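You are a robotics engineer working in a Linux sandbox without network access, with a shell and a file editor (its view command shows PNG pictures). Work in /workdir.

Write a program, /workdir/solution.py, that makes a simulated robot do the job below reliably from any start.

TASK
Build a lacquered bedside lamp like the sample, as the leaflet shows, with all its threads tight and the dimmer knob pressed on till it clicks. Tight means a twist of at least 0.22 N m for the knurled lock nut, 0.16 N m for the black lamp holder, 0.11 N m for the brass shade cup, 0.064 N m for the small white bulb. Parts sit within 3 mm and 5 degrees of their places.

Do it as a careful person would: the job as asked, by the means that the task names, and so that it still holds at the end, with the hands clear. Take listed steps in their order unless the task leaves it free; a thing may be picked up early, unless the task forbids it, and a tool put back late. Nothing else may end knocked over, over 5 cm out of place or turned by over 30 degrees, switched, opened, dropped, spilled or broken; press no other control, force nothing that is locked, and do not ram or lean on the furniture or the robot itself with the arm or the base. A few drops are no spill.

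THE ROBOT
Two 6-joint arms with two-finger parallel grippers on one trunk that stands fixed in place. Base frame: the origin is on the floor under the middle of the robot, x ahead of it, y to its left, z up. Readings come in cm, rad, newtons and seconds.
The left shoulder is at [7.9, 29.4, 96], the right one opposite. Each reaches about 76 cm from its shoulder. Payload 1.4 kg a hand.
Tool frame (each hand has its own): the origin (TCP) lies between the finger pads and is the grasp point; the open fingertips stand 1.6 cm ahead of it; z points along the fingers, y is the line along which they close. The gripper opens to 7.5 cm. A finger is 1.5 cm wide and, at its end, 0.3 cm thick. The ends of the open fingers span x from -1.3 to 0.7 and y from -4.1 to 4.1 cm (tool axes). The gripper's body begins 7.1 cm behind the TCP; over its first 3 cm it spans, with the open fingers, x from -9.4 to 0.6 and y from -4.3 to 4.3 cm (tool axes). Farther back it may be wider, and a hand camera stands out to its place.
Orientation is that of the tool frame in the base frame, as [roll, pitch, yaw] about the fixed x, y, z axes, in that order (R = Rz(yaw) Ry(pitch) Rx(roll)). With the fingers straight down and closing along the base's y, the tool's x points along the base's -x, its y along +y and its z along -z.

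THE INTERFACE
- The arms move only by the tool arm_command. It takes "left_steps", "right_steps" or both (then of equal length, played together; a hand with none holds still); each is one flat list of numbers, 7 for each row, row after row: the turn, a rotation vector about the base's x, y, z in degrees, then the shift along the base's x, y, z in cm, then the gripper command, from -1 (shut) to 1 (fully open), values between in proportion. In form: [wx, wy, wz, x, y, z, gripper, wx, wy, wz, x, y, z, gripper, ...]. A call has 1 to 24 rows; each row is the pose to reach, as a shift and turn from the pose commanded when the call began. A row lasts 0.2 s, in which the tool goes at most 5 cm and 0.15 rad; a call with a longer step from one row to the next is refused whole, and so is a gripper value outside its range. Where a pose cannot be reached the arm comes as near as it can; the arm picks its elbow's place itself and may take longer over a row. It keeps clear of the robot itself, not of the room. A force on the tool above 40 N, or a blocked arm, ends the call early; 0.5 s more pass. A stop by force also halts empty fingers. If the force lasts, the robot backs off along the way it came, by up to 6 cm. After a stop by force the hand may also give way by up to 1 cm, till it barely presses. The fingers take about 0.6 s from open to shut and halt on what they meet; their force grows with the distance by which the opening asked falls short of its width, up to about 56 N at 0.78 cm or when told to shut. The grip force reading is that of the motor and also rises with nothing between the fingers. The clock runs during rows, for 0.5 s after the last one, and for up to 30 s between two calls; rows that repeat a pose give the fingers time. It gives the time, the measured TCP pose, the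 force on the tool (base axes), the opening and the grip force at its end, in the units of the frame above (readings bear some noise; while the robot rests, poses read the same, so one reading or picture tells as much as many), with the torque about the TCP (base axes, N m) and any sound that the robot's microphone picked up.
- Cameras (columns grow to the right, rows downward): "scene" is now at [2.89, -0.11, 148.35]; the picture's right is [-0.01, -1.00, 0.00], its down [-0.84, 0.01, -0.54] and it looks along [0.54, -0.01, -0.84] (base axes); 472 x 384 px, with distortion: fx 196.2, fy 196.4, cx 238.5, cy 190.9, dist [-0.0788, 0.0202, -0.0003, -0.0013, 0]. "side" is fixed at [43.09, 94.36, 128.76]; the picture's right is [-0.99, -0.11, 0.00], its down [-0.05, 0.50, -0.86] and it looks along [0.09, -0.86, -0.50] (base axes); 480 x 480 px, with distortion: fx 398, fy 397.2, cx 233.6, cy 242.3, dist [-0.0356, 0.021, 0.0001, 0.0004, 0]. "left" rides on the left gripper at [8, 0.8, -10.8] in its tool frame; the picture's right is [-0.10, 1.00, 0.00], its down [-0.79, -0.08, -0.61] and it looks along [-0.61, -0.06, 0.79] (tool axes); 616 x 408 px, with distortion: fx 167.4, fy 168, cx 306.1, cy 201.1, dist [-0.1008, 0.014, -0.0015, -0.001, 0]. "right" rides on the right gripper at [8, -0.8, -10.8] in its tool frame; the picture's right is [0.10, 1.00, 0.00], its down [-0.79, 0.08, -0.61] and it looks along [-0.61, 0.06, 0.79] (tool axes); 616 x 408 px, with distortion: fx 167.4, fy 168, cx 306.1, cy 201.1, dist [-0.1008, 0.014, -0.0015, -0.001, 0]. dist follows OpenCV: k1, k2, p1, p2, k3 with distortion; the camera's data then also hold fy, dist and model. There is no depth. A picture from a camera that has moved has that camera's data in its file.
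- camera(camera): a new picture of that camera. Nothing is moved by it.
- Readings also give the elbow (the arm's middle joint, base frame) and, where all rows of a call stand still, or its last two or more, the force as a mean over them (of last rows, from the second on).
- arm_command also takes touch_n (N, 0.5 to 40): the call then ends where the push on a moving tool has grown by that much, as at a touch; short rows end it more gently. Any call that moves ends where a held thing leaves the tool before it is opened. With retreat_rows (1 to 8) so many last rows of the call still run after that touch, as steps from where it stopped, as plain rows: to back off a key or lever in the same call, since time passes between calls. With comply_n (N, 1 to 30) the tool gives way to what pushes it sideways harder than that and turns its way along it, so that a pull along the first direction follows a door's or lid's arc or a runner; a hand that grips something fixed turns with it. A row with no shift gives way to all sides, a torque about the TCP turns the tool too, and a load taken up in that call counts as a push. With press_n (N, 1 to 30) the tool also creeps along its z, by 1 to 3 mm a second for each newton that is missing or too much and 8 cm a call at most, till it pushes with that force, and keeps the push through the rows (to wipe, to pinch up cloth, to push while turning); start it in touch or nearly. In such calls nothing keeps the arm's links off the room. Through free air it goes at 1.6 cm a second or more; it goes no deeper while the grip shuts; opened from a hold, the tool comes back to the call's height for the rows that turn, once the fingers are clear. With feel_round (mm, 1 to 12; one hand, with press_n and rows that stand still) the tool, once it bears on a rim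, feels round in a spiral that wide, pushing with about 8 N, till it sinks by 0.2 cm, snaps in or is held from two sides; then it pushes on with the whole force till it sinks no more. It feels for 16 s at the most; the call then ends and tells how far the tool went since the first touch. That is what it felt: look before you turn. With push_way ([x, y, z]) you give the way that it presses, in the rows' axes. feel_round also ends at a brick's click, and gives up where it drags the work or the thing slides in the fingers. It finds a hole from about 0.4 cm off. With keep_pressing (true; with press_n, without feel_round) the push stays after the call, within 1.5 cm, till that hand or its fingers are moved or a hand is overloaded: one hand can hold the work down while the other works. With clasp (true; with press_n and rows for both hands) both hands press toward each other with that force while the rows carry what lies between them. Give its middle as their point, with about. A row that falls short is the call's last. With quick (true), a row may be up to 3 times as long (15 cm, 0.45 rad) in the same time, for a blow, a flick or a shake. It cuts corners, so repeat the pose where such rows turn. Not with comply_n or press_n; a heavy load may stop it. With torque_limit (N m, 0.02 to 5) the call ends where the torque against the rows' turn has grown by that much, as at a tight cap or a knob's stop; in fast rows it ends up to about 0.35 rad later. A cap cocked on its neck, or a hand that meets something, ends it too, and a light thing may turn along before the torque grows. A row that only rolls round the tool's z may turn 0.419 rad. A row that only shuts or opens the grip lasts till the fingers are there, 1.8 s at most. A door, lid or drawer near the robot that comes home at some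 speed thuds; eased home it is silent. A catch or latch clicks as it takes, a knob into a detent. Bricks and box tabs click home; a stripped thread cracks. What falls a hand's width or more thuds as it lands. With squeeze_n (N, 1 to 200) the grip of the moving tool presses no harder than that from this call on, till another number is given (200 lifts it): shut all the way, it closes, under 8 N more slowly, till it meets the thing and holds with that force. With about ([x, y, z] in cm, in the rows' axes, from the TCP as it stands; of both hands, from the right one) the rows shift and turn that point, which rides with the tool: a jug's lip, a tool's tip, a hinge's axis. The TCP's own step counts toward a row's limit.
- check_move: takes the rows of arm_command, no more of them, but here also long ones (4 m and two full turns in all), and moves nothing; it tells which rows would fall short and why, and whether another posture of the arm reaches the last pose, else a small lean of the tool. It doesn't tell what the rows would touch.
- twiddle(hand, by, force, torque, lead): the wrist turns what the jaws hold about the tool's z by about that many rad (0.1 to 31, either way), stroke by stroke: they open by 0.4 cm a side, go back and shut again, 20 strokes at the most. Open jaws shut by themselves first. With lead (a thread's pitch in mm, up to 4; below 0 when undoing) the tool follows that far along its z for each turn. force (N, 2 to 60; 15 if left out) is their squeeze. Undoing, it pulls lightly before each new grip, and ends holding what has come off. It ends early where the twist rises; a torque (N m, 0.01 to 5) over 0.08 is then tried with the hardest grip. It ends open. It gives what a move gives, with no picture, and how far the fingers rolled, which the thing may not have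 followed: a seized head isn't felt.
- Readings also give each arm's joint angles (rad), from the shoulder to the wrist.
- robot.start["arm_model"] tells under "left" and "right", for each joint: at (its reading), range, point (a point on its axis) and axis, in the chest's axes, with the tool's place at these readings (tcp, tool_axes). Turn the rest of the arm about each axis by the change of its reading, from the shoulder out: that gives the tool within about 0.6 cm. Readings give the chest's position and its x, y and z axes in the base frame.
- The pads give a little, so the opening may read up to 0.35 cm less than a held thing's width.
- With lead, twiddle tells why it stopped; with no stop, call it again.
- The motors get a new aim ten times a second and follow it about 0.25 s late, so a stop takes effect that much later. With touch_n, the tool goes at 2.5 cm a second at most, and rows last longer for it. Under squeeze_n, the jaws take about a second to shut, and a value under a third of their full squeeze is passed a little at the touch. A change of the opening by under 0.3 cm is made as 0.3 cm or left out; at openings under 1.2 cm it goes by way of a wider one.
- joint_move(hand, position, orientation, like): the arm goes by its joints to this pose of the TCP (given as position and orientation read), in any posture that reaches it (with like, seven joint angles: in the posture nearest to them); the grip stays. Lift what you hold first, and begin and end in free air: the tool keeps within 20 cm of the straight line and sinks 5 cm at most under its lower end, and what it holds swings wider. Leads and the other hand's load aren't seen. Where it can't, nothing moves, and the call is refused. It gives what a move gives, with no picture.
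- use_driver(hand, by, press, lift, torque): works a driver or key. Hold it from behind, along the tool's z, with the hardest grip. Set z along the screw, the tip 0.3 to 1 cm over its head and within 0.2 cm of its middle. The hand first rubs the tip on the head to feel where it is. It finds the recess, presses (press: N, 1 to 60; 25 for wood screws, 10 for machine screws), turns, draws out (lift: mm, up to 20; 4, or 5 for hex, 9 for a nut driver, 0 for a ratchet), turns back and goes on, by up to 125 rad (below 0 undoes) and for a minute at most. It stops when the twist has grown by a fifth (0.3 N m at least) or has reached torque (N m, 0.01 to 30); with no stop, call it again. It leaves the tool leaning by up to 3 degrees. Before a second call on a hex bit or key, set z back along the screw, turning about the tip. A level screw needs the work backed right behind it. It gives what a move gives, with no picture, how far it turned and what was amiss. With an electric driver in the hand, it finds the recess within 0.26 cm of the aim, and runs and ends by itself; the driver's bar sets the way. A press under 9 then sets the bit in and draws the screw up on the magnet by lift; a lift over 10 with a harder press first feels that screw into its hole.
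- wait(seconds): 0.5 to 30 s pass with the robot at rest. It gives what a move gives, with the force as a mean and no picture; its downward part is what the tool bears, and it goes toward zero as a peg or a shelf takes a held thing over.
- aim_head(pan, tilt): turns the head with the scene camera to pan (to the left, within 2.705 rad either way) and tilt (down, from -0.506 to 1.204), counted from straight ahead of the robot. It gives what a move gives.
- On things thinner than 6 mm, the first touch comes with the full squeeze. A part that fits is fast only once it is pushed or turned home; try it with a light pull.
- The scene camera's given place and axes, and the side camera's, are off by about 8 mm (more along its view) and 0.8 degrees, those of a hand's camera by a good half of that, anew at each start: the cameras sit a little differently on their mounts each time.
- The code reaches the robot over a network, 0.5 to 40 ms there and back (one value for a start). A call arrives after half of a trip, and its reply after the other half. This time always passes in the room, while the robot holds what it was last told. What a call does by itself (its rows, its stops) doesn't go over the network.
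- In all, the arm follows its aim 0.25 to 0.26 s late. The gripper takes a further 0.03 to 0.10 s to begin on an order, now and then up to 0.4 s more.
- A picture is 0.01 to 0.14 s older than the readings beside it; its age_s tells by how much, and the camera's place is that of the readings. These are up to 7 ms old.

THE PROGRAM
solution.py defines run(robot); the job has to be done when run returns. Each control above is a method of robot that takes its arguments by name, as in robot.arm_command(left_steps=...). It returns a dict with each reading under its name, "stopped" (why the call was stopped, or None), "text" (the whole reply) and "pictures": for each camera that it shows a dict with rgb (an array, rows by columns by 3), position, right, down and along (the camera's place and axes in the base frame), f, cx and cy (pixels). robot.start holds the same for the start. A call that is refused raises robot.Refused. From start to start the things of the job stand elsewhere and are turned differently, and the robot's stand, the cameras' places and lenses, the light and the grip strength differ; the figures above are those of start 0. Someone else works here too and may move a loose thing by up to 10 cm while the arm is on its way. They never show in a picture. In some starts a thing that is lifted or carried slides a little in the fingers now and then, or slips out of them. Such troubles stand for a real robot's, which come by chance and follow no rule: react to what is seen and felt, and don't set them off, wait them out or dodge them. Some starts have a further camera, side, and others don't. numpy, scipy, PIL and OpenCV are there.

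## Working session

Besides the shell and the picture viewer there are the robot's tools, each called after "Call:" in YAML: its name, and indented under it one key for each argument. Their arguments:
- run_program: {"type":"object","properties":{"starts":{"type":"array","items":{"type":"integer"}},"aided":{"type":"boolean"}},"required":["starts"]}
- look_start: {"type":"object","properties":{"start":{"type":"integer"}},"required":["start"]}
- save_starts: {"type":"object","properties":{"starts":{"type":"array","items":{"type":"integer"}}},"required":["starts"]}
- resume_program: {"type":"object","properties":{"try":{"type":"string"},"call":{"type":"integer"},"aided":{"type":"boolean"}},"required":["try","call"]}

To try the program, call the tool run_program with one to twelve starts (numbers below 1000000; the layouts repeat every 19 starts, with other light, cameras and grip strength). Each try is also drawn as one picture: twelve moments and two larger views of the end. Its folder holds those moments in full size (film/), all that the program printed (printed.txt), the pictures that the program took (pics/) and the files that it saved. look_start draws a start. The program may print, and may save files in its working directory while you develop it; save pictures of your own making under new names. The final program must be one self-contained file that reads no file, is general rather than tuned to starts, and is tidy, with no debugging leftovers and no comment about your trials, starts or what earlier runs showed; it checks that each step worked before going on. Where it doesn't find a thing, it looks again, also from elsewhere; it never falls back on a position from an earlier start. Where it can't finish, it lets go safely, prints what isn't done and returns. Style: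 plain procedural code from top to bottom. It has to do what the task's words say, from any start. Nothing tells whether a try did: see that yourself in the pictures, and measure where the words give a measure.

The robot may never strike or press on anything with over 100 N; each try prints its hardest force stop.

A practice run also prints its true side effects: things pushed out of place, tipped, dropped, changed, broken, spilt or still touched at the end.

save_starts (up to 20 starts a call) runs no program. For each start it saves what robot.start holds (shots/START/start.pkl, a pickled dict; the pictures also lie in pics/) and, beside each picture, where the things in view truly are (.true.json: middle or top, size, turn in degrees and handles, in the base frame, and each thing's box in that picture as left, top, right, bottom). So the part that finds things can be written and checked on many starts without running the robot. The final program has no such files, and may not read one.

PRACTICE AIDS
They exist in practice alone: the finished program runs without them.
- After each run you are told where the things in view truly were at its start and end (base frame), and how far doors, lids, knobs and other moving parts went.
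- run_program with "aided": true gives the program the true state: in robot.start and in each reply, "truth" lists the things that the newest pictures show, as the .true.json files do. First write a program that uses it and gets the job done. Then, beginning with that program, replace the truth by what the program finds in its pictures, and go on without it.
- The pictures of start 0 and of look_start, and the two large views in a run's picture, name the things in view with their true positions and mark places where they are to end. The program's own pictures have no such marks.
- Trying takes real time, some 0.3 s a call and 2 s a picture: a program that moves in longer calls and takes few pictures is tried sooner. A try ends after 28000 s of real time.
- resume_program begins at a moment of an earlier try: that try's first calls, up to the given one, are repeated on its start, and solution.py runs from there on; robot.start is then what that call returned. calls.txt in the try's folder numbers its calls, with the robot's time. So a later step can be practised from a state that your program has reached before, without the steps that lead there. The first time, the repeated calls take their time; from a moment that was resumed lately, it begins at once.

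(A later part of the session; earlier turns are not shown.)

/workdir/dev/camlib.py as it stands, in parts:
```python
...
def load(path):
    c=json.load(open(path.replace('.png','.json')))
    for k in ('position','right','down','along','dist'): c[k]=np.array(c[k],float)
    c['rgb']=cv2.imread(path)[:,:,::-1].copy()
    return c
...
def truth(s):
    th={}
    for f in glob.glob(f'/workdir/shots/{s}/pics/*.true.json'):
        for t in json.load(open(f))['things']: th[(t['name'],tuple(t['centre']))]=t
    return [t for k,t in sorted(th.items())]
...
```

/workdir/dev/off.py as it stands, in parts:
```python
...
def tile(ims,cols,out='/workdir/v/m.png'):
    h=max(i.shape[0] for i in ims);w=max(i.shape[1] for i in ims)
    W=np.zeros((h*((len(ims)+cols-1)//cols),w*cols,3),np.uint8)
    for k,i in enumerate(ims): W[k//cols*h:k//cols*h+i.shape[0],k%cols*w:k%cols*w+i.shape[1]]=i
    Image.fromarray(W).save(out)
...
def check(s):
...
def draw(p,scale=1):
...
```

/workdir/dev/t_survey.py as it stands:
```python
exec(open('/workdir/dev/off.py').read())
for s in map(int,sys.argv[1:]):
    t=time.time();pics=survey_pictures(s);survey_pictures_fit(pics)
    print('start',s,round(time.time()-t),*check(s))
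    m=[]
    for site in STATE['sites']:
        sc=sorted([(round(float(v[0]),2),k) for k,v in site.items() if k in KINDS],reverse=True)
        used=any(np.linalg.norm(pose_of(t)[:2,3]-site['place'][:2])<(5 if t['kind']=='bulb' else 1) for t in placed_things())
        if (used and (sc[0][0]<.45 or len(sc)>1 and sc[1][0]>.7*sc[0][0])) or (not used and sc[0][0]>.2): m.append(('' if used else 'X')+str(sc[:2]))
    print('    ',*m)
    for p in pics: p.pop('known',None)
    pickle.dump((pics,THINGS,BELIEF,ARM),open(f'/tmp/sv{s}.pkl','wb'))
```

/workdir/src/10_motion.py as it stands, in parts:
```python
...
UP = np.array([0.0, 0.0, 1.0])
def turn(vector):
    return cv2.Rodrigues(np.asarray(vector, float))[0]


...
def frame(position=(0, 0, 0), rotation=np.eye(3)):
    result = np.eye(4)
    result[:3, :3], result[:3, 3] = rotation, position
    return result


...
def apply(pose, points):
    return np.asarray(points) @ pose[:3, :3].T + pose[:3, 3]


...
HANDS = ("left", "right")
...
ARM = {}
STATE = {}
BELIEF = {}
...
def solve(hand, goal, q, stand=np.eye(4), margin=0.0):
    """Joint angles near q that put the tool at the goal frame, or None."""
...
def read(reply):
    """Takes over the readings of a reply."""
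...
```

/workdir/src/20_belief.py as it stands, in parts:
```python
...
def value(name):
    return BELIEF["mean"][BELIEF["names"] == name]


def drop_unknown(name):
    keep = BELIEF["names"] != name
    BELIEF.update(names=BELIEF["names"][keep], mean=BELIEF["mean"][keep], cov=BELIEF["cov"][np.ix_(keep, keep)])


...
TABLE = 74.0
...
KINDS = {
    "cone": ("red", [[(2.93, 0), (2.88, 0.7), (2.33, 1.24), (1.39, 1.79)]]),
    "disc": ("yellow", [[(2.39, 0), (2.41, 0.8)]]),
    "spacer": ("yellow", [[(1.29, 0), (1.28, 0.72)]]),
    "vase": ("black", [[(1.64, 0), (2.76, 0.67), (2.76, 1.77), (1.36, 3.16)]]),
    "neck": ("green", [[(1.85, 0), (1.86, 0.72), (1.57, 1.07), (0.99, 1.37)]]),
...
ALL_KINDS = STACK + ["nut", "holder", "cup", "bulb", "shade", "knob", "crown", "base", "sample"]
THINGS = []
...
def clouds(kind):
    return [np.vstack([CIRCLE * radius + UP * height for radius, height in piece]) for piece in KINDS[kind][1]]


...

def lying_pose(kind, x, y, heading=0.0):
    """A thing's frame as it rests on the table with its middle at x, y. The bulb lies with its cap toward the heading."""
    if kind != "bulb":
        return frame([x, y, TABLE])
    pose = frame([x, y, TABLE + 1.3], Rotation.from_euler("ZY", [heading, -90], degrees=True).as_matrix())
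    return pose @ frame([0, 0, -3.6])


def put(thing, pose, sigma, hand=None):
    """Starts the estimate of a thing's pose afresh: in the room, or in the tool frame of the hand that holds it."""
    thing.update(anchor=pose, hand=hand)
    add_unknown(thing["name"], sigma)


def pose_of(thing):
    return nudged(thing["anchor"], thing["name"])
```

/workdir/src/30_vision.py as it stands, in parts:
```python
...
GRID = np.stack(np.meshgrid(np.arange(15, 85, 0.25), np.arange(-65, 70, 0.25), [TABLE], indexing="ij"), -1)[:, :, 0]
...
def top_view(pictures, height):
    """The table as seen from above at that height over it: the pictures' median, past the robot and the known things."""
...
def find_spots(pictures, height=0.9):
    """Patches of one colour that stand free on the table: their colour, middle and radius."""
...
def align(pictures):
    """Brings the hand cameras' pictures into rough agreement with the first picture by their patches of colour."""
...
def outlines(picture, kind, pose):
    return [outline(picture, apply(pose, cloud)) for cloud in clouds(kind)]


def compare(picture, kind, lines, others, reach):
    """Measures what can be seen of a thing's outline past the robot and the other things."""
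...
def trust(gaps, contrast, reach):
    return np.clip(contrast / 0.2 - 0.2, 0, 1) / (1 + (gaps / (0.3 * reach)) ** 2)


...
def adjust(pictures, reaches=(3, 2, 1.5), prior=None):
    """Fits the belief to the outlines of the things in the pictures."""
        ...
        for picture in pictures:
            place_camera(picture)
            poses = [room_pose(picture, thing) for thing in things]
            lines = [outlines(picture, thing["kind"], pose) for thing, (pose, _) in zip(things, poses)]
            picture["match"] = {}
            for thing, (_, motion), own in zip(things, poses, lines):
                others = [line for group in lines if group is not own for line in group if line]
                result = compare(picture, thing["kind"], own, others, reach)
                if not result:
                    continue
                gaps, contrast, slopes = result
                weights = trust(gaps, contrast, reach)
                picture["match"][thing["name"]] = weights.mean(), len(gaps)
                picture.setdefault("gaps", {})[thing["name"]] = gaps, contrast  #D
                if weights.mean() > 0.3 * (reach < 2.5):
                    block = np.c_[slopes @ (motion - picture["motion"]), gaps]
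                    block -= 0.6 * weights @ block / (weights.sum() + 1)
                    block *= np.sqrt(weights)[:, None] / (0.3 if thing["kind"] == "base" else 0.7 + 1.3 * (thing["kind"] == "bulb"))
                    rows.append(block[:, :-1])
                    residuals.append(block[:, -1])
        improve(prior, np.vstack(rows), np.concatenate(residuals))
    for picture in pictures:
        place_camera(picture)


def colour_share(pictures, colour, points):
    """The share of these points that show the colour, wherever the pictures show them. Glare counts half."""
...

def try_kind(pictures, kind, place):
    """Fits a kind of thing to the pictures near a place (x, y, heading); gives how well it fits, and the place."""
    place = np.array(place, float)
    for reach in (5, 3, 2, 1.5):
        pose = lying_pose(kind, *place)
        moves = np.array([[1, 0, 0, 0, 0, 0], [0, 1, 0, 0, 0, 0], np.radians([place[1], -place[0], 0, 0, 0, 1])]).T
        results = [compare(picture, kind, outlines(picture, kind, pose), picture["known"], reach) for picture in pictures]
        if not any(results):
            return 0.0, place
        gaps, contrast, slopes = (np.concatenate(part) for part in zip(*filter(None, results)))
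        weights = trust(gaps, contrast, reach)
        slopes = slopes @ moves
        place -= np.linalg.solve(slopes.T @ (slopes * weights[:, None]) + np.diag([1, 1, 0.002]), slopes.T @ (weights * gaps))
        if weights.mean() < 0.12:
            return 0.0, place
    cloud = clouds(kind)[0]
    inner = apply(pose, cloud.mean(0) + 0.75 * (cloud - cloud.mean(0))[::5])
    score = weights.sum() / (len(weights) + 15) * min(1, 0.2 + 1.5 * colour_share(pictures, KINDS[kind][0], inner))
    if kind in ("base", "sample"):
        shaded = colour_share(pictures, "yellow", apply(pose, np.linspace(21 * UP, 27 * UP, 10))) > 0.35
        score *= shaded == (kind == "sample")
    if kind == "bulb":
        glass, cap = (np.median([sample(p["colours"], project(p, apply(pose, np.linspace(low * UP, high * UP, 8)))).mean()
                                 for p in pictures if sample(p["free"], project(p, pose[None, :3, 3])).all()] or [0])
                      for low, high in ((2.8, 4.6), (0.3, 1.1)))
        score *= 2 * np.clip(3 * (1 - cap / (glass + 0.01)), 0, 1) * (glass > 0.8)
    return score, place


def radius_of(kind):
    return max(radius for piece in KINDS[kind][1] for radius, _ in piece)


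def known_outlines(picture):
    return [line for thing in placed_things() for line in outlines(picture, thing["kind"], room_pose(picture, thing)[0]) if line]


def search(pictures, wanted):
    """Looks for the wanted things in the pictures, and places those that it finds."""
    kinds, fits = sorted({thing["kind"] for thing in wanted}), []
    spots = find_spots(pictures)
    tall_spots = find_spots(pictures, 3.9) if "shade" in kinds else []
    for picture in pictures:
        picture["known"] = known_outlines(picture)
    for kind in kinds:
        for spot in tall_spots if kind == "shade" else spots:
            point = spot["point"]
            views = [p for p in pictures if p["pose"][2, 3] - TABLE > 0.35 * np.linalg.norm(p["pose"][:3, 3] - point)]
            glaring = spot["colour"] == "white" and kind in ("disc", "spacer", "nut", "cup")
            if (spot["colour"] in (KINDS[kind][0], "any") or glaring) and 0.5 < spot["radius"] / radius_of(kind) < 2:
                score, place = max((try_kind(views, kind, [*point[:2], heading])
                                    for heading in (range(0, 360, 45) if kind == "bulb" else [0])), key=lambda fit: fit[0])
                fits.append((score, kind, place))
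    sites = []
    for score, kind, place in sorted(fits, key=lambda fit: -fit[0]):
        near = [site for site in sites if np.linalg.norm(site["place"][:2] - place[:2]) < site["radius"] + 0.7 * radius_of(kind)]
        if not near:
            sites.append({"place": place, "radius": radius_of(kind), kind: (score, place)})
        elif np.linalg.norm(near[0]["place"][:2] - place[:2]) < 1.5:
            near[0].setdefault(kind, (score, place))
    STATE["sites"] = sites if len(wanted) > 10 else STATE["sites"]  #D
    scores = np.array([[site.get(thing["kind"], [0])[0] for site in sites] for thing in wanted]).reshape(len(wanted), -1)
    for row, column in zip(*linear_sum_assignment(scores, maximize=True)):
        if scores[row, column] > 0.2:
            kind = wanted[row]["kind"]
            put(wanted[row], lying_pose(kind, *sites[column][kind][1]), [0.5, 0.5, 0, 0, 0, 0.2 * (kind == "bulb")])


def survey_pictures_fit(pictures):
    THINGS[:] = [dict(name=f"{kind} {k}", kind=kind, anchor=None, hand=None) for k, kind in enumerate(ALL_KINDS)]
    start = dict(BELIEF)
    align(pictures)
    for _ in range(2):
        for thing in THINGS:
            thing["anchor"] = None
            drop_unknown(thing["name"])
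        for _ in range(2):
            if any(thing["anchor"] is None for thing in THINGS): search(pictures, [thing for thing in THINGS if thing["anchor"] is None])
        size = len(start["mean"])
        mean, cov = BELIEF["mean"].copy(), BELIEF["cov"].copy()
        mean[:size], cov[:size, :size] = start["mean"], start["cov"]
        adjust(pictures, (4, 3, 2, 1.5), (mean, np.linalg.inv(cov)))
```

View /workdir/v/m.png

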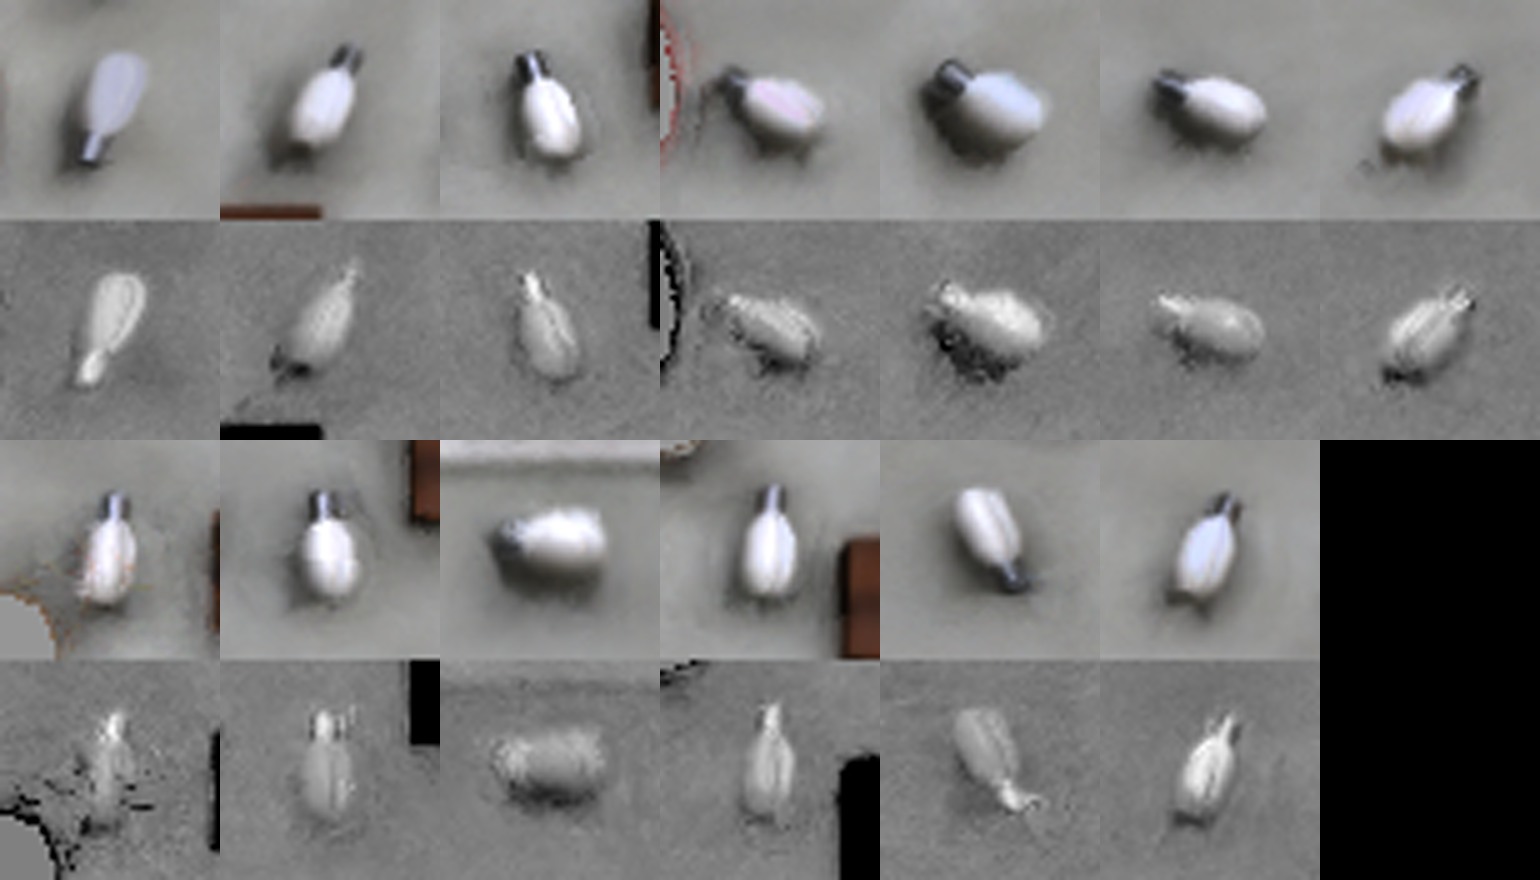

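```bash
cd /workdir; python3 - <<'E'
s=open('src/30_vision.py').read()
i=s.index('    if kind == "bulb":\n        glass');j=s.index('    return score, place\n',i)
s=s[:i]+s[j:]
i=s.index('def try_kind');j=s.index('def radius_of')
s=s[:i]+'''def try_kind(pictures, kind, point):
    """Fits a kind of thing to the pictures near a point; gives how well it fits, and its frame."""
    pose = frame([*point[:2], TABLE])
    for reach in (5, 3, 2, 1.5):
        results = [compare(picture, kind, outlines(picture, kind, pose), picture["known"], reach) for picture in pictures]
        if not any(results):
            return 0.0, pose
        gaps, contrast, slopes = (np.concatenate(part) for part in zip(*filter(None, results)))
        weights, slopes = trust(gaps, contrast, reach), slopes[:, :2]
        if weights.mean() < 0.12:
            return 0.0, pose
        pose[:2, 3] -= np.linalg.solve(slopes.T @ (slopes * weights[:, None]) + np.eye(2), slopes.T @ (weights * gaps))
    cloud = clouds(kind)[0]
    inner = apply(pose, cloud.mean(0) + 0.75 * (cloud - cloud.mean(0))[::5])
    score = weights.sum() / (len(weights) + 15) * min(1, 0.2 + 1.5 * colour_share(pictures, KINDS[kind][0], inner))
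    if kind in ("base", "sample"):
        shaded = colour_share(pictures, "yellow", apply(pose, np.linspace(21 * UP, 27 * UP, 10))) > 0.35
        score *= shaded == (kind == "sample")
    return score, pose


def find_bulb(pictures, near=None):
    """The frame of the lying bulb, or None. It is bluer than the table and its shadow, and its cap is darker than its glass."""
    colours, valid = top_view(pictures, 1.3)
    light = colours.mean(2).clip(0.5, 1.3)
    blue = ((colours[..., 2] - colours[..., :2].mean(2)) / light).clip(-0.02, 0.07)
    odd = (np.ptp(colours, axis=2) > 0.2).astype(np.float32) + 0.3 * ~valid
    if near is not None:
        odd += np.linalg.norm(GRID[..., :2] - near[:2], axis=2) > 7
    offsets, best = np.moveaxis(np.mgrid[-20:21, -20:21] * 0.25, 0, -1), (0.0, None)
    for heading in np.radians(np.arange(0, 360, 4)):
        along, across = offsets @ [np.cos(heading), np.sin(heading)], offsets @ [-np.sin(heading), np.cos(heading)]
        size = np.hypot(along / 2.0, across / 1.25)
        glass, cap = np.clip(5 - 5 * size, 0, 1), np.clip(2.8 - 4 * np.maximum(abs(along - 2.85), abs(across)), 0, 1)
        ring = ((size > 1.15) & (size < 1.9) | (np.hypot(along - 2.85, across) < 1.8)) & (np.hypot(along - 2.7, across) > 1.1) & (size > 1.15)
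        glass, cap, ring = (part / part.sum() for part in (glass, cap, ring))
        score = sum(np.tanh(cv2.filter2D(image, -1, kernel) / scale) for image, kernel, scale in (
            (blue, glass - ring, 0.06), (blue, cap - ring, 0.08), (light, glass - ring, 0.4), (light, glass - cap, 0.5)))
        score -= 2 * cv2.filter2D(odd, -1, glass + ring)
        cell = np.unravel_index(score.argmax(), score.shape)
        if score[cell] > best[0]:
            weights = np.exp(30 * (score - score[cell]))
            best = score[cell], lying_bulb((GRID * weights[..., None]).sum((0, 1)) / weights.sum(), heading)
    STATE["bulb score"] = best[0]  #D
    return best[1] if best[0] > 0.9 else None


'''+s[j:]
i=s.index('def search(');j=s.index('def survey_pictures_fit')
s=s[:i]+'''def search(pictures, wanted):
    """Looks in the pictures for the wanted upright things, and places those that it finds."""
    kinds, fits, sites = sorted({thing["kind"] for thing in wanted}), [], []
    spots = find_spots(pictures)
    for picture in pictures:
        picture["known"] = known_outlines(picture)
    for kind in kinds:
        for spot in find_spots(pictures, 3.9) if kind == "shade" else spots:
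            views = [p for p in pictures if p["pose"][2, 3] - TABLE > 0.35 * np.linalg.norm(p["pose"][:3, 3] - spot["point"])]
            glaring = spot["colour"] == "white" and kind in ("disc", "spacer", "nut", "cup")
            if (spot["colour"] == KINDS[kind][0] or glaring) and 0.5 < spot["radius"] / radius_of(kind) < 2:
                fits.append((*try_kind(views, kind, spot["point"]), kind))
    for score, pose, kind in sorted(fits, key=lambda fit: -fit[0]):
        gaps = [np.linalg.norm(site["place"] - pose[:3, 3]) for site in sites]
        near = [(gap, site) for gap, site in zip(gaps, sites) if gap < site["radius"] + 0.7 * radius_of(kind)]
        if not near:
            sites.append({"place": pose[:3, 3], "radius": radius_of(kind), kind: (score, pose)})
        elif near[0][0] < 1.5:
            near[0][1].setdefault(kind, (score, pose))
    STATE["sites"] = sites if len(wanted) > 10 else STATE["sites"]  #D
    scores = np.array([[site.get(thing["kind"], [0])[0] for site in sites] for thing in wanted]).reshape(len(wanted), -1)
    for row, column in zip(*linear_sum_assignment(scores, maximize=True)):
        if scores[row, column] > 0.25:
            put(wanted[row], sites[column][wanted[row]["kind"]][1], [0.5, 0.5, 0, 0, 0, 0])


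def missing_things():
    return [thing for thing in THINGS if thing["anchor"] is None and thing["kind"] != "bulb"]


def survey_pictures_fit(pictures):
    THINGS[:] = [dict(name=f"{kind} {k}", kind=kind, anchor=None, hand=None) for k, kind in enumerate(ALL_KINDS)]
    start = dict(BELIEF)
    align(pictures)
    for _ in range(2):
        for thing in THINGS:
            thing["anchor"] = None
            drop_unknown(thing["name"])
        for _ in range(2):
            if missing_things():
                search(pictures, missing_things())
        size = len(start["mean"])
        mean, cov = BELIEF["mean"].copy(), BELIEF["cov"].copy()
        mean[:size], cov[:size, :size] = start["mean"], start["cov"]
        adjust(pictures, (4, 3, 2, 1.5), (mean, np.linalg.inv(cov)))
    pose = find_bulb(pictures)
    if pose is not None:
        put([t for t in THINGS if t["kind"] == "bulb"][0], pose, [0] * 6)
'''
s=s.replace('''                if not result:
                    continue''','''                if not result or thing["kind"] == "bulb":
                    continue''').replace('0.7 + 1.3 * (thing["kind"] == "bulb"))','0.7)')
open('src/30_vision.py','w').write(s)
s=open('src/20_belief.py').read()
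i=s.index('def lying_pose');j=s.index('def put(')
s=s[:i]+'''def lying_bulb(middle, heading):
    """The frame of the bulb as it lies on the table with the middle of its glass there and its cap toward the heading."""
    return frame([*middle[:2], TABLE + 1.3], turn(heading * UP) @ turn([0, -np.pi / 2, 0])) @ frame([0, 0, -3.6])


'''+s[j:]
open('src/20_belief.py','w').write(s)
s=open('dev/t_survey.py').read()
s=s.replace("*check(s))","*check(s),'bulb',round(float(STATE['bulb score']),2))").replace("(5 if t['kind']=='bulb' else 1)","1")
open('dev/t_survey.py','w').write(s)
E
export OMP_NUM_THREADS=1 OPENBLAS_NUM_THREADS=1; (python3 dev/t_survey.py 0 1 2 3 4 5 6 > /tmp/o1 2>&1 & python3 dev/t_survey.py 7 8 9 10 11 12 > /tmp/o2 2>&1; wait); cat /tmp/o1 /tmp/o2
```

```text
start 0 11 ['neck', 'neck'] [ 0.023  0.537  0.009 -0.001] 0.24 0.071 bulb 2.32
     X[(0.22, 'spacer'), (0.19, 'nut')]
start 1 13 [] [ 0.5    0.164 -0.008 -0.002] 0.39 0.091 bulb 2.3
     [(0.63, 'spacer'), (0.52, 'knob')] X[(0.32, 'knob'), (0.26, 'spacer')] [(0.31, 'disc'), (0.26, 'cup')] X[(0.28, 'knob'), (0.21, 'nut')] X[(0.23, 'nut'), (0.21, 'spacer')] X[(0.22, 'spacer'), (0.22, 'nut')]
start 2 12 [] [-0.159  0.131  0.002  0.003] 0.26 0.062 bulb 2.44
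     [(0.71, 'spacer'), (0.53, 'knob')] X[(0.25, 'knob'), (0.18, 'spacer')] X[(0.24, 'knob'), (0.21, 'spacer')] X[(0.24, 'holder'), (0.18, 'vase')] X[(0.22, 'red bead'), (0.18, 'cone')]
start 3 12 [] [ 1.051  0.139  0.    -0.004] 0.49 0.103 bulb 2.26
     X[(0.29, 'knob'), (0.21, 'spacer')] X[(0.26, 'knob'), (0.2, 'spacer')]
start 4 12 ['neck', 'neck'] [ 0.636 -0.376 -0.003 -0.   ] 0.35 0.095 bulb 2.63
     [(0.66, 'vase'), (0.5, 'crown')] [(0.61, 'crown'), (0.46, 'vase')] X[(0.32, 'spacer'), (0.26, 'nut')] X[(0.28, 'spacer'), (0.27, 'nut')] X[(0.27, 'knob'), (0.18, 'spacer')] X[(0.26, 'spacer'), (0.24, 'nut')]
start 5 11 [] [ 1.729  0.023 -0.004 -0.001] 0.31 0.077 bulb 2.36
     [(0.6, 'nut'), (0.52, 'spacer')] X[(0.27, 'spacer'), (0.25, 'nut')] X[(0.23, 'spacer'), (0.2, 'nut')]
start 6 11 [] [1.094 0.144 0.01  0.   ] 0.46 0.098 bulb 2.27
    
start 7 11 [] [ 0.895  0.29   0.003 -0.002] 0.35 0.079 bulb 1.95
     [(0.69, 'nut'), (0.55, 'spacer')] [(0.68, 'spacer'), (0.52, 'knob')] X[(0.21, 'nut'), (0.2, 'spacer')]
start 8 11 [] [ 1.205 -0.396 -0.001  0.001] 0.26 0.068 bulb 2.16
     X[(0.23, 'knob'), (0.21, 'spacer')]
start 9 12 [] [ 0.938 -0.296 -0.    -0.002] 0.59 0.119 bulb 2.26
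     [(0.7, 'spacer'), (0.55, 'knob')] X[(0.22, 'spacer'), (0.2, 'nut')]
start 10 12 ['vase', 'vase'] [ 1.2   -0.42  -0.008 -0.003] 0.27 0.073 bulb 2.36
     X[(0.27, 'knob'), (0.19, 'spacer')] X[(0.23, 'knob'), (0.22, 'spacer')] X[(0.23, 'crown'), (0.17, 'holder')] X[(0.21, 'spacer'), (0.17, 'nut')]
start 11 11 [] [ 0.893 -0.122 -0.011 -0.001] 0.18 0.051 bulb 2.37
     [(0.57, 'vase'), (0.42, 'crown')] [(0.3, 'shade')] X[(0.25, 'spacer'), (0.23, 'nut')]
start 12 11 [] [0.543 0.515 0.007 0.002] 0.4 0.084 bulb 2.27
     [(0.76, 'spacer'), (0.54, 'knob')] [(0.32, 'shade')] X[(0.32, 'knob'), (0.29, 'spacer')] X[(0.21, 'vase'), (0.19, 'holder')]
```

```bash
cd /workdir; sed -i 's/if (spot\["colour"\] == KINDS\[kind\]\[0\] or glaring)/if (spot["colour"] in (KINDS[kind][0], "any") or glaring)/' src/30_vision.py
cat > /tmp/a.py <<'E'
exec(open('/workdir/dev/off.py').read())
ims=[];E=[]
for s in range(13):
    pics,T,B,A=pickle.load(open(f'/tmp/sv{s}.pkl','rb'));THINGS[:]=T;BELIEF.update(B);ARM.update(A)
    x=check(s)[1];b=[t for t in truth(s) if 'bulb' in t['name']][0];P=pose_of([t for t in T if t['kind']=='bulb'][0])
    c=np.mean([t['centre'][:2] for t in truth(s)],0);p=apply(P,[0,0,2.8])[:2];p=p+x[:2]+x[2]*(p-c)[::-1]*[-1,1]
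    e=np.array(b['centre'][:2])-p;E.append([e@P[:2,2],e@P[:2,1],np.degrees(np.arctan2(P[1,2],P[0,2])),b['yaw']])
    if s<4:
        for h in HANDS: print(s,h,value(h+' mount'),np.sqrt(np.diag(BELIEF['cov']))[BELIEF['names']==h+' mount'])
    if s in (0,2,5):
        for k in (1,4,8,12):
            im=draw(pics[k],3)[::-1,::-1];ims.append(im[3*160:3*290,3*225:3*385][::-1,::-1])
print(np.array(E).T.round(2));tile(ims,4)
E
python3 /tmp/a.py
```

```text
0 left [-0.357 -0.415  0.436 -0.002 -0.     0.002] [0.07  0.129 0.093 0.002 0.002 0.01 ]
0 right [ 0.489  0.04   0.142 -0.008 -0.002  0.003] [0.079 0.14  0.104 0.002 0.002 0.01 ]
1 left [ 0.562  0.507 -0.509  0.003 -0.011 -0.004] [0.078 0.138 0.101 0.002 0.002 0.009]
1 right [-1.119  0.295  0.859  0.003 -0.004  0.003] [0.072 0.129 0.102 0.002 0.002 0.01 ]
2 left [ 0.222  0.192 -0.865  0.006  0.013 -0.002] [0.071 0.14  0.099 0.002 0.002 0.01 ]
2 right [-0.193 -0.12   0.572 -0.004 -0.011 -0.   ] [0.075 0.134 0.097 0.002 0.002 0.01 ]
3 left [-0.046 -0.011 -0.12   0.01  -0.004 -0.   ] [0.072 0.138 0.102 0.002 0.002 0.01 ]
3 right [ 0.398 -0.277  0.013  0.004 -0.002 -0.   ] [0.076 0.141 0.104 0.002 0.002 0.01 ]
[[  -0.3     0.46    0.29   -0.09   -0.12   -0.09    0.34    0.34    0.25   -0.21    0.24   -0.1     0.37]
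 [  -0.09    0.04    0.05    0.56    0.41    0.34   -0.31    0.08    0.17    0.6     0.28   -0.18   -0.14]
 [ -24.    152.   -156.   -108.   -108.   -104.    128.    180.   -168.    -84.    180.     24.    160.  ]
 [-118.   -117.     99.    -31.    -27.    152.   -126.     80.    -83.    167.     74.    -74.    -24.  ]]
```

View /workdir/v/m.png

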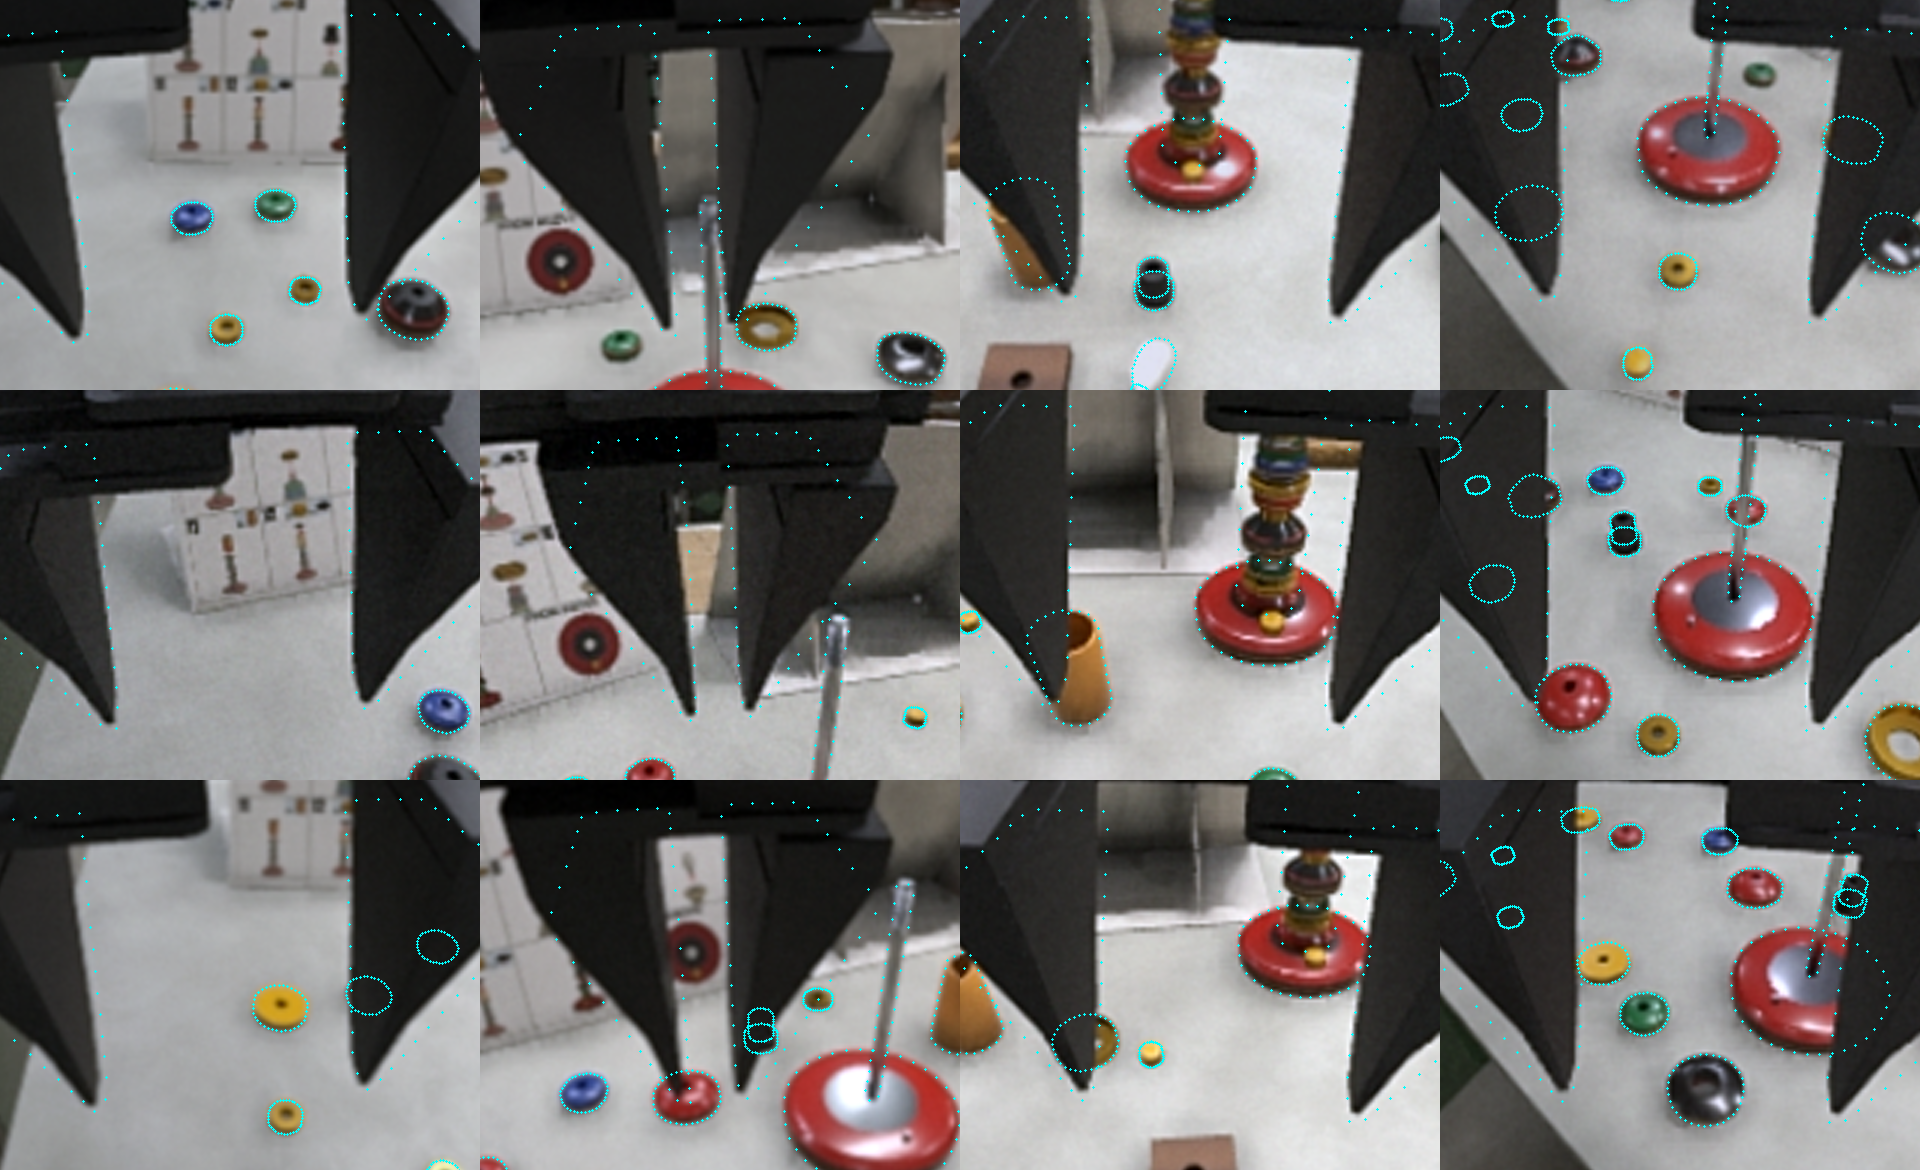

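```bash
cd /workdir && ls -la . src dev && cat src/10_motion.py
```

```text
.:
total 48
drwxr-xr-x  9 agent agent 4096 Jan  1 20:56 .
drwxr-xr-x 22 root  root  4096 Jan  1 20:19 ..
drwxr-xr-x  2 agent agent 4096 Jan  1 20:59 dev
drwxr-xr-x  2 agent agent 4096 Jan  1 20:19 pics
drwxr-xr-x 21 agent agent 4096 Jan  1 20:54 runs
drwxr-xr-x 21 agent agent 4096 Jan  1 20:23 shots
-rw-r--r--  1 agent agent 6991 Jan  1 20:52 solution.py
drwxr-xr-x  2 agent agent 4096 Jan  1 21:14 src
drwxr-xr-x  3 agent agent 4096 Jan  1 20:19 start0
drwxr-xr-x  2 agent agent 4096 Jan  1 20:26 v

dev:
total 78312
drwxr-xr-x 2 agent agent     4096 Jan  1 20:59 .
drwxr-xr-x 9 agent agent     4096 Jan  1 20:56 ..
-rw-r--r-- 1 agent agent     6749 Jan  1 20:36 ba.py
-rw-r--r-- 1 agent agent 40732508 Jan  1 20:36 ba004.pkl
-rw-r--r-- 1 agent agent     3874 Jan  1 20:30 base.py
-rw-r--r-- 1 agent agent     2415 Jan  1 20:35 camlib.py
-rw-r--r-- 1 agent agent      981 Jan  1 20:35 closeups.py
-rw-r--r-- 1 agent agent      768 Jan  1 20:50 dbg.py
-rw-r--r-- 1 agent agent     4217 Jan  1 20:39 errm.py
-rw-r--r-- 1 agent agent      935 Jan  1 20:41 grip.py
-rw-r--r-- 1 agent agent     1072 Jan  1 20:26 kin.py
-rw-r--r-- 1 agent agent     1046 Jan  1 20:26 mont.py
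-rw-r--r-- 1 agent agent     2553 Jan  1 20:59 off.py
-rw-r--r-- 1 agent agent 39388425 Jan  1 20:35 p004.pkl
-rw-r--r-- 1 agent agent     2034 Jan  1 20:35 pnp0.py
-rw-r--r-- 1 agent agent      751 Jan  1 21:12 t_survey.py

src:
total 48
drwxr-xr-x 2 agent agent  4096 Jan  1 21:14 .
drwxr-xr-x 9 agent agent  4096 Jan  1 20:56 ..
-rw-r--r-- 1 agent agent  4802 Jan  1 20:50 10_motion.py
-rw-r--r-- 1 agent agent  6186 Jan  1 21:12 20_belief.py
-rw-r--r-- 1 agent agent 21720 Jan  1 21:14 30_vision.py
import cv2
import numpy as np
from scipy.optimize import linear_sum_assignment
from scipy.spatial.transform import Rotation

# ---------------------------------------------------------------- geometry

UP = np.array([0.0, 0.0, 1.0])


def turn(vector):
    return cv2.Rodrigues(np.asarray(vector, float))[0]


def turn_of(matrix):
    return Rotation.from_matrix(matrix).as_rotvec()


def frame(position=(0, 0, 0), rotation=np.eye(3)):
    result = np.eye(4)
    result[:3, :3], result[:3, 3] = rotation, position
    return result


def turn_about(point, vector):
    rotation = turn(vector)
    return frame(point - rotation @ point, rotation)


def apply(pose, points):
    return np.asarray(points) @ pose[:3, :3].T + pose[:3, 3]


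def hand_pose(position, tilt, heading):
    """Tool frame with level jaws whose fingers lean from straight down toward the heading."""
    rotation = Rotation.from_euler("ZY", [heading, -tilt], degrees=True).as_matrix()
    return frame(position, rotation @ np.diag([-1.0, 1.0, -1.0]))


# ---------------------------------------------------------------- arm model

HANDS = ("left", "right")
JOINTS = [0, 1, 3, 4, 5, 6]
FRICTION = np.array([0.006, 0.017, 0.016, 0.020, 0.012, 0.012])
GEAR_PLAY = 0.002
ARM = {}
STATE = {}
BELIEF = {}


def chain(hand, q, stand=np.eye(4)):
    """Tool frame, joint axes and points on them for the joint angles q."""
    arm = ARM[hand]
    pose = stand @ arm["chest"]
    axes, points = np.zeros((6, 3)), np.zeros((6, 3))
    for k in range(6):
        axes[k], points[k] = pose[:3, :3] @ arm["axis"][k], apply(pose, arm["point"][k])
        pose = pose @ turn_about(arm["point"][k], arm["axis"][k] * (q[k] - arm["at"][k]))
    return pose @ arm["tool"], axes, points


def solve(hand, goal, q, stand=np.eye(4), margin=0.0):
    """Joint angles near q that put the tool at the goal frame, or None."""
    low, high = ARM[hand]["range"].T
    for _ in range(25):
        tool, axes, points = chain(hand, q, stand)
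        error = np.r_[goal[:3, 3] - tool[:3, 3], 20 * turn_of(goal[:3, :3] @ tool[:3, :3].T)]
        if np.linalg.norm(error) < 0.002:
            return q
        jacobian = np.c_[np.cross(axes, tool[:3, 3] - points), 20 * axes].T
        step = np.linalg.solve(jacobian.T @ jacobian + 0.2 * np.eye(6), jacobian.T @ error)
        q = np.clip(q + step / max(1, np.abs(step).max() / 0.5), low + margin, high - margin)
    return None


def read(reply):
    """Takes over the readings of a reply."""
    STATE["reply"] = reply
    for hand, arm in ARM.items():
        rotation = Rotation.from_euler("xyz", reply[hand + "_orientation"]).as_matrix()
        coarse = np.array(reply[hand + "_joint angles"])[JOINTS]
        fine = solve(hand, frame(reply[hand + "_position"], rotation), coarse)
        motor = coarse if fine is None else fine
        arm["way"] = np.clip(arm["way"] + (motor - arm["motor"]) / GEAR_PLAY, -1, 1)
        arm["motor"], arm["width"] = motor, reply[hand + "_width"]


def set_up_arms(robot):
    STATE["robot"] = robot
    start = robot.start
    for hand in HANDS:
        model = start["arm_model"][hand]
        at, axis = np.array(model["at"])[JOINTS], np.array(model["axis"])[JOINTS]
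        ARM[hand] = dict(
            at=at, axis=axis / np.linalg.norm(axis, axis=1, keepdims=True),
            point=np.array(model["point"])[JOINTS], range=np.array(model["range"])[JOINTS],
            chest=frame(start["chest position"], np.array(start["chest axes"]).T),
            tool=frame(model["tcp"], Rotation.from_matrix(np.array(model["tool_axes"]).T).as_matrix()),
            motor=at, command=at, way=np.zeros(6), grip=1.0, friction=np.array([FRICTION, FRICTION]))
    read(start)


# ---------------------------------------------------------------- motion

def send(hand, commands, **options):
    """Plays a list of motor commands; tells whether all of them ran."""
    arm = ARM[hand]
    rows, last = [], arm["command"]
    for q in commands:
        before, after = chain(hand, last)[0], chain(hand, q)[0]
        count = int(max(np.linalg.norm(after[:3, 3] - before[:3, 3]) / 4.6,
                        np.linalg.norm(turn_of(after[:3, :3] @ before[:3, :3].T)) / 0.14)) + 1
        rows += list(np.linspace(last, q, count + 1)[1:])
        last = q
    for first in range(0, len(rows), 24):
        origin, steps = chain(hand, arm["command"])[0], []
        for q in rows[first:first + 24]:
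            pose = chain(hand, q)[0]
            steps += [*np.degrees(turn_of(pose[:3, :3] @ origin[:3, :3].T)), *(pose[:3, 3] - origin[:3, 3]), arm["grip"]]
        reply = STATE["robot"].arm_command(**{hand + "_steps": [float(value) for value in steps]}, **options)
        read(reply)
        arm["command"] = q
        if reply["stopped"]:
            return False
    return True
```

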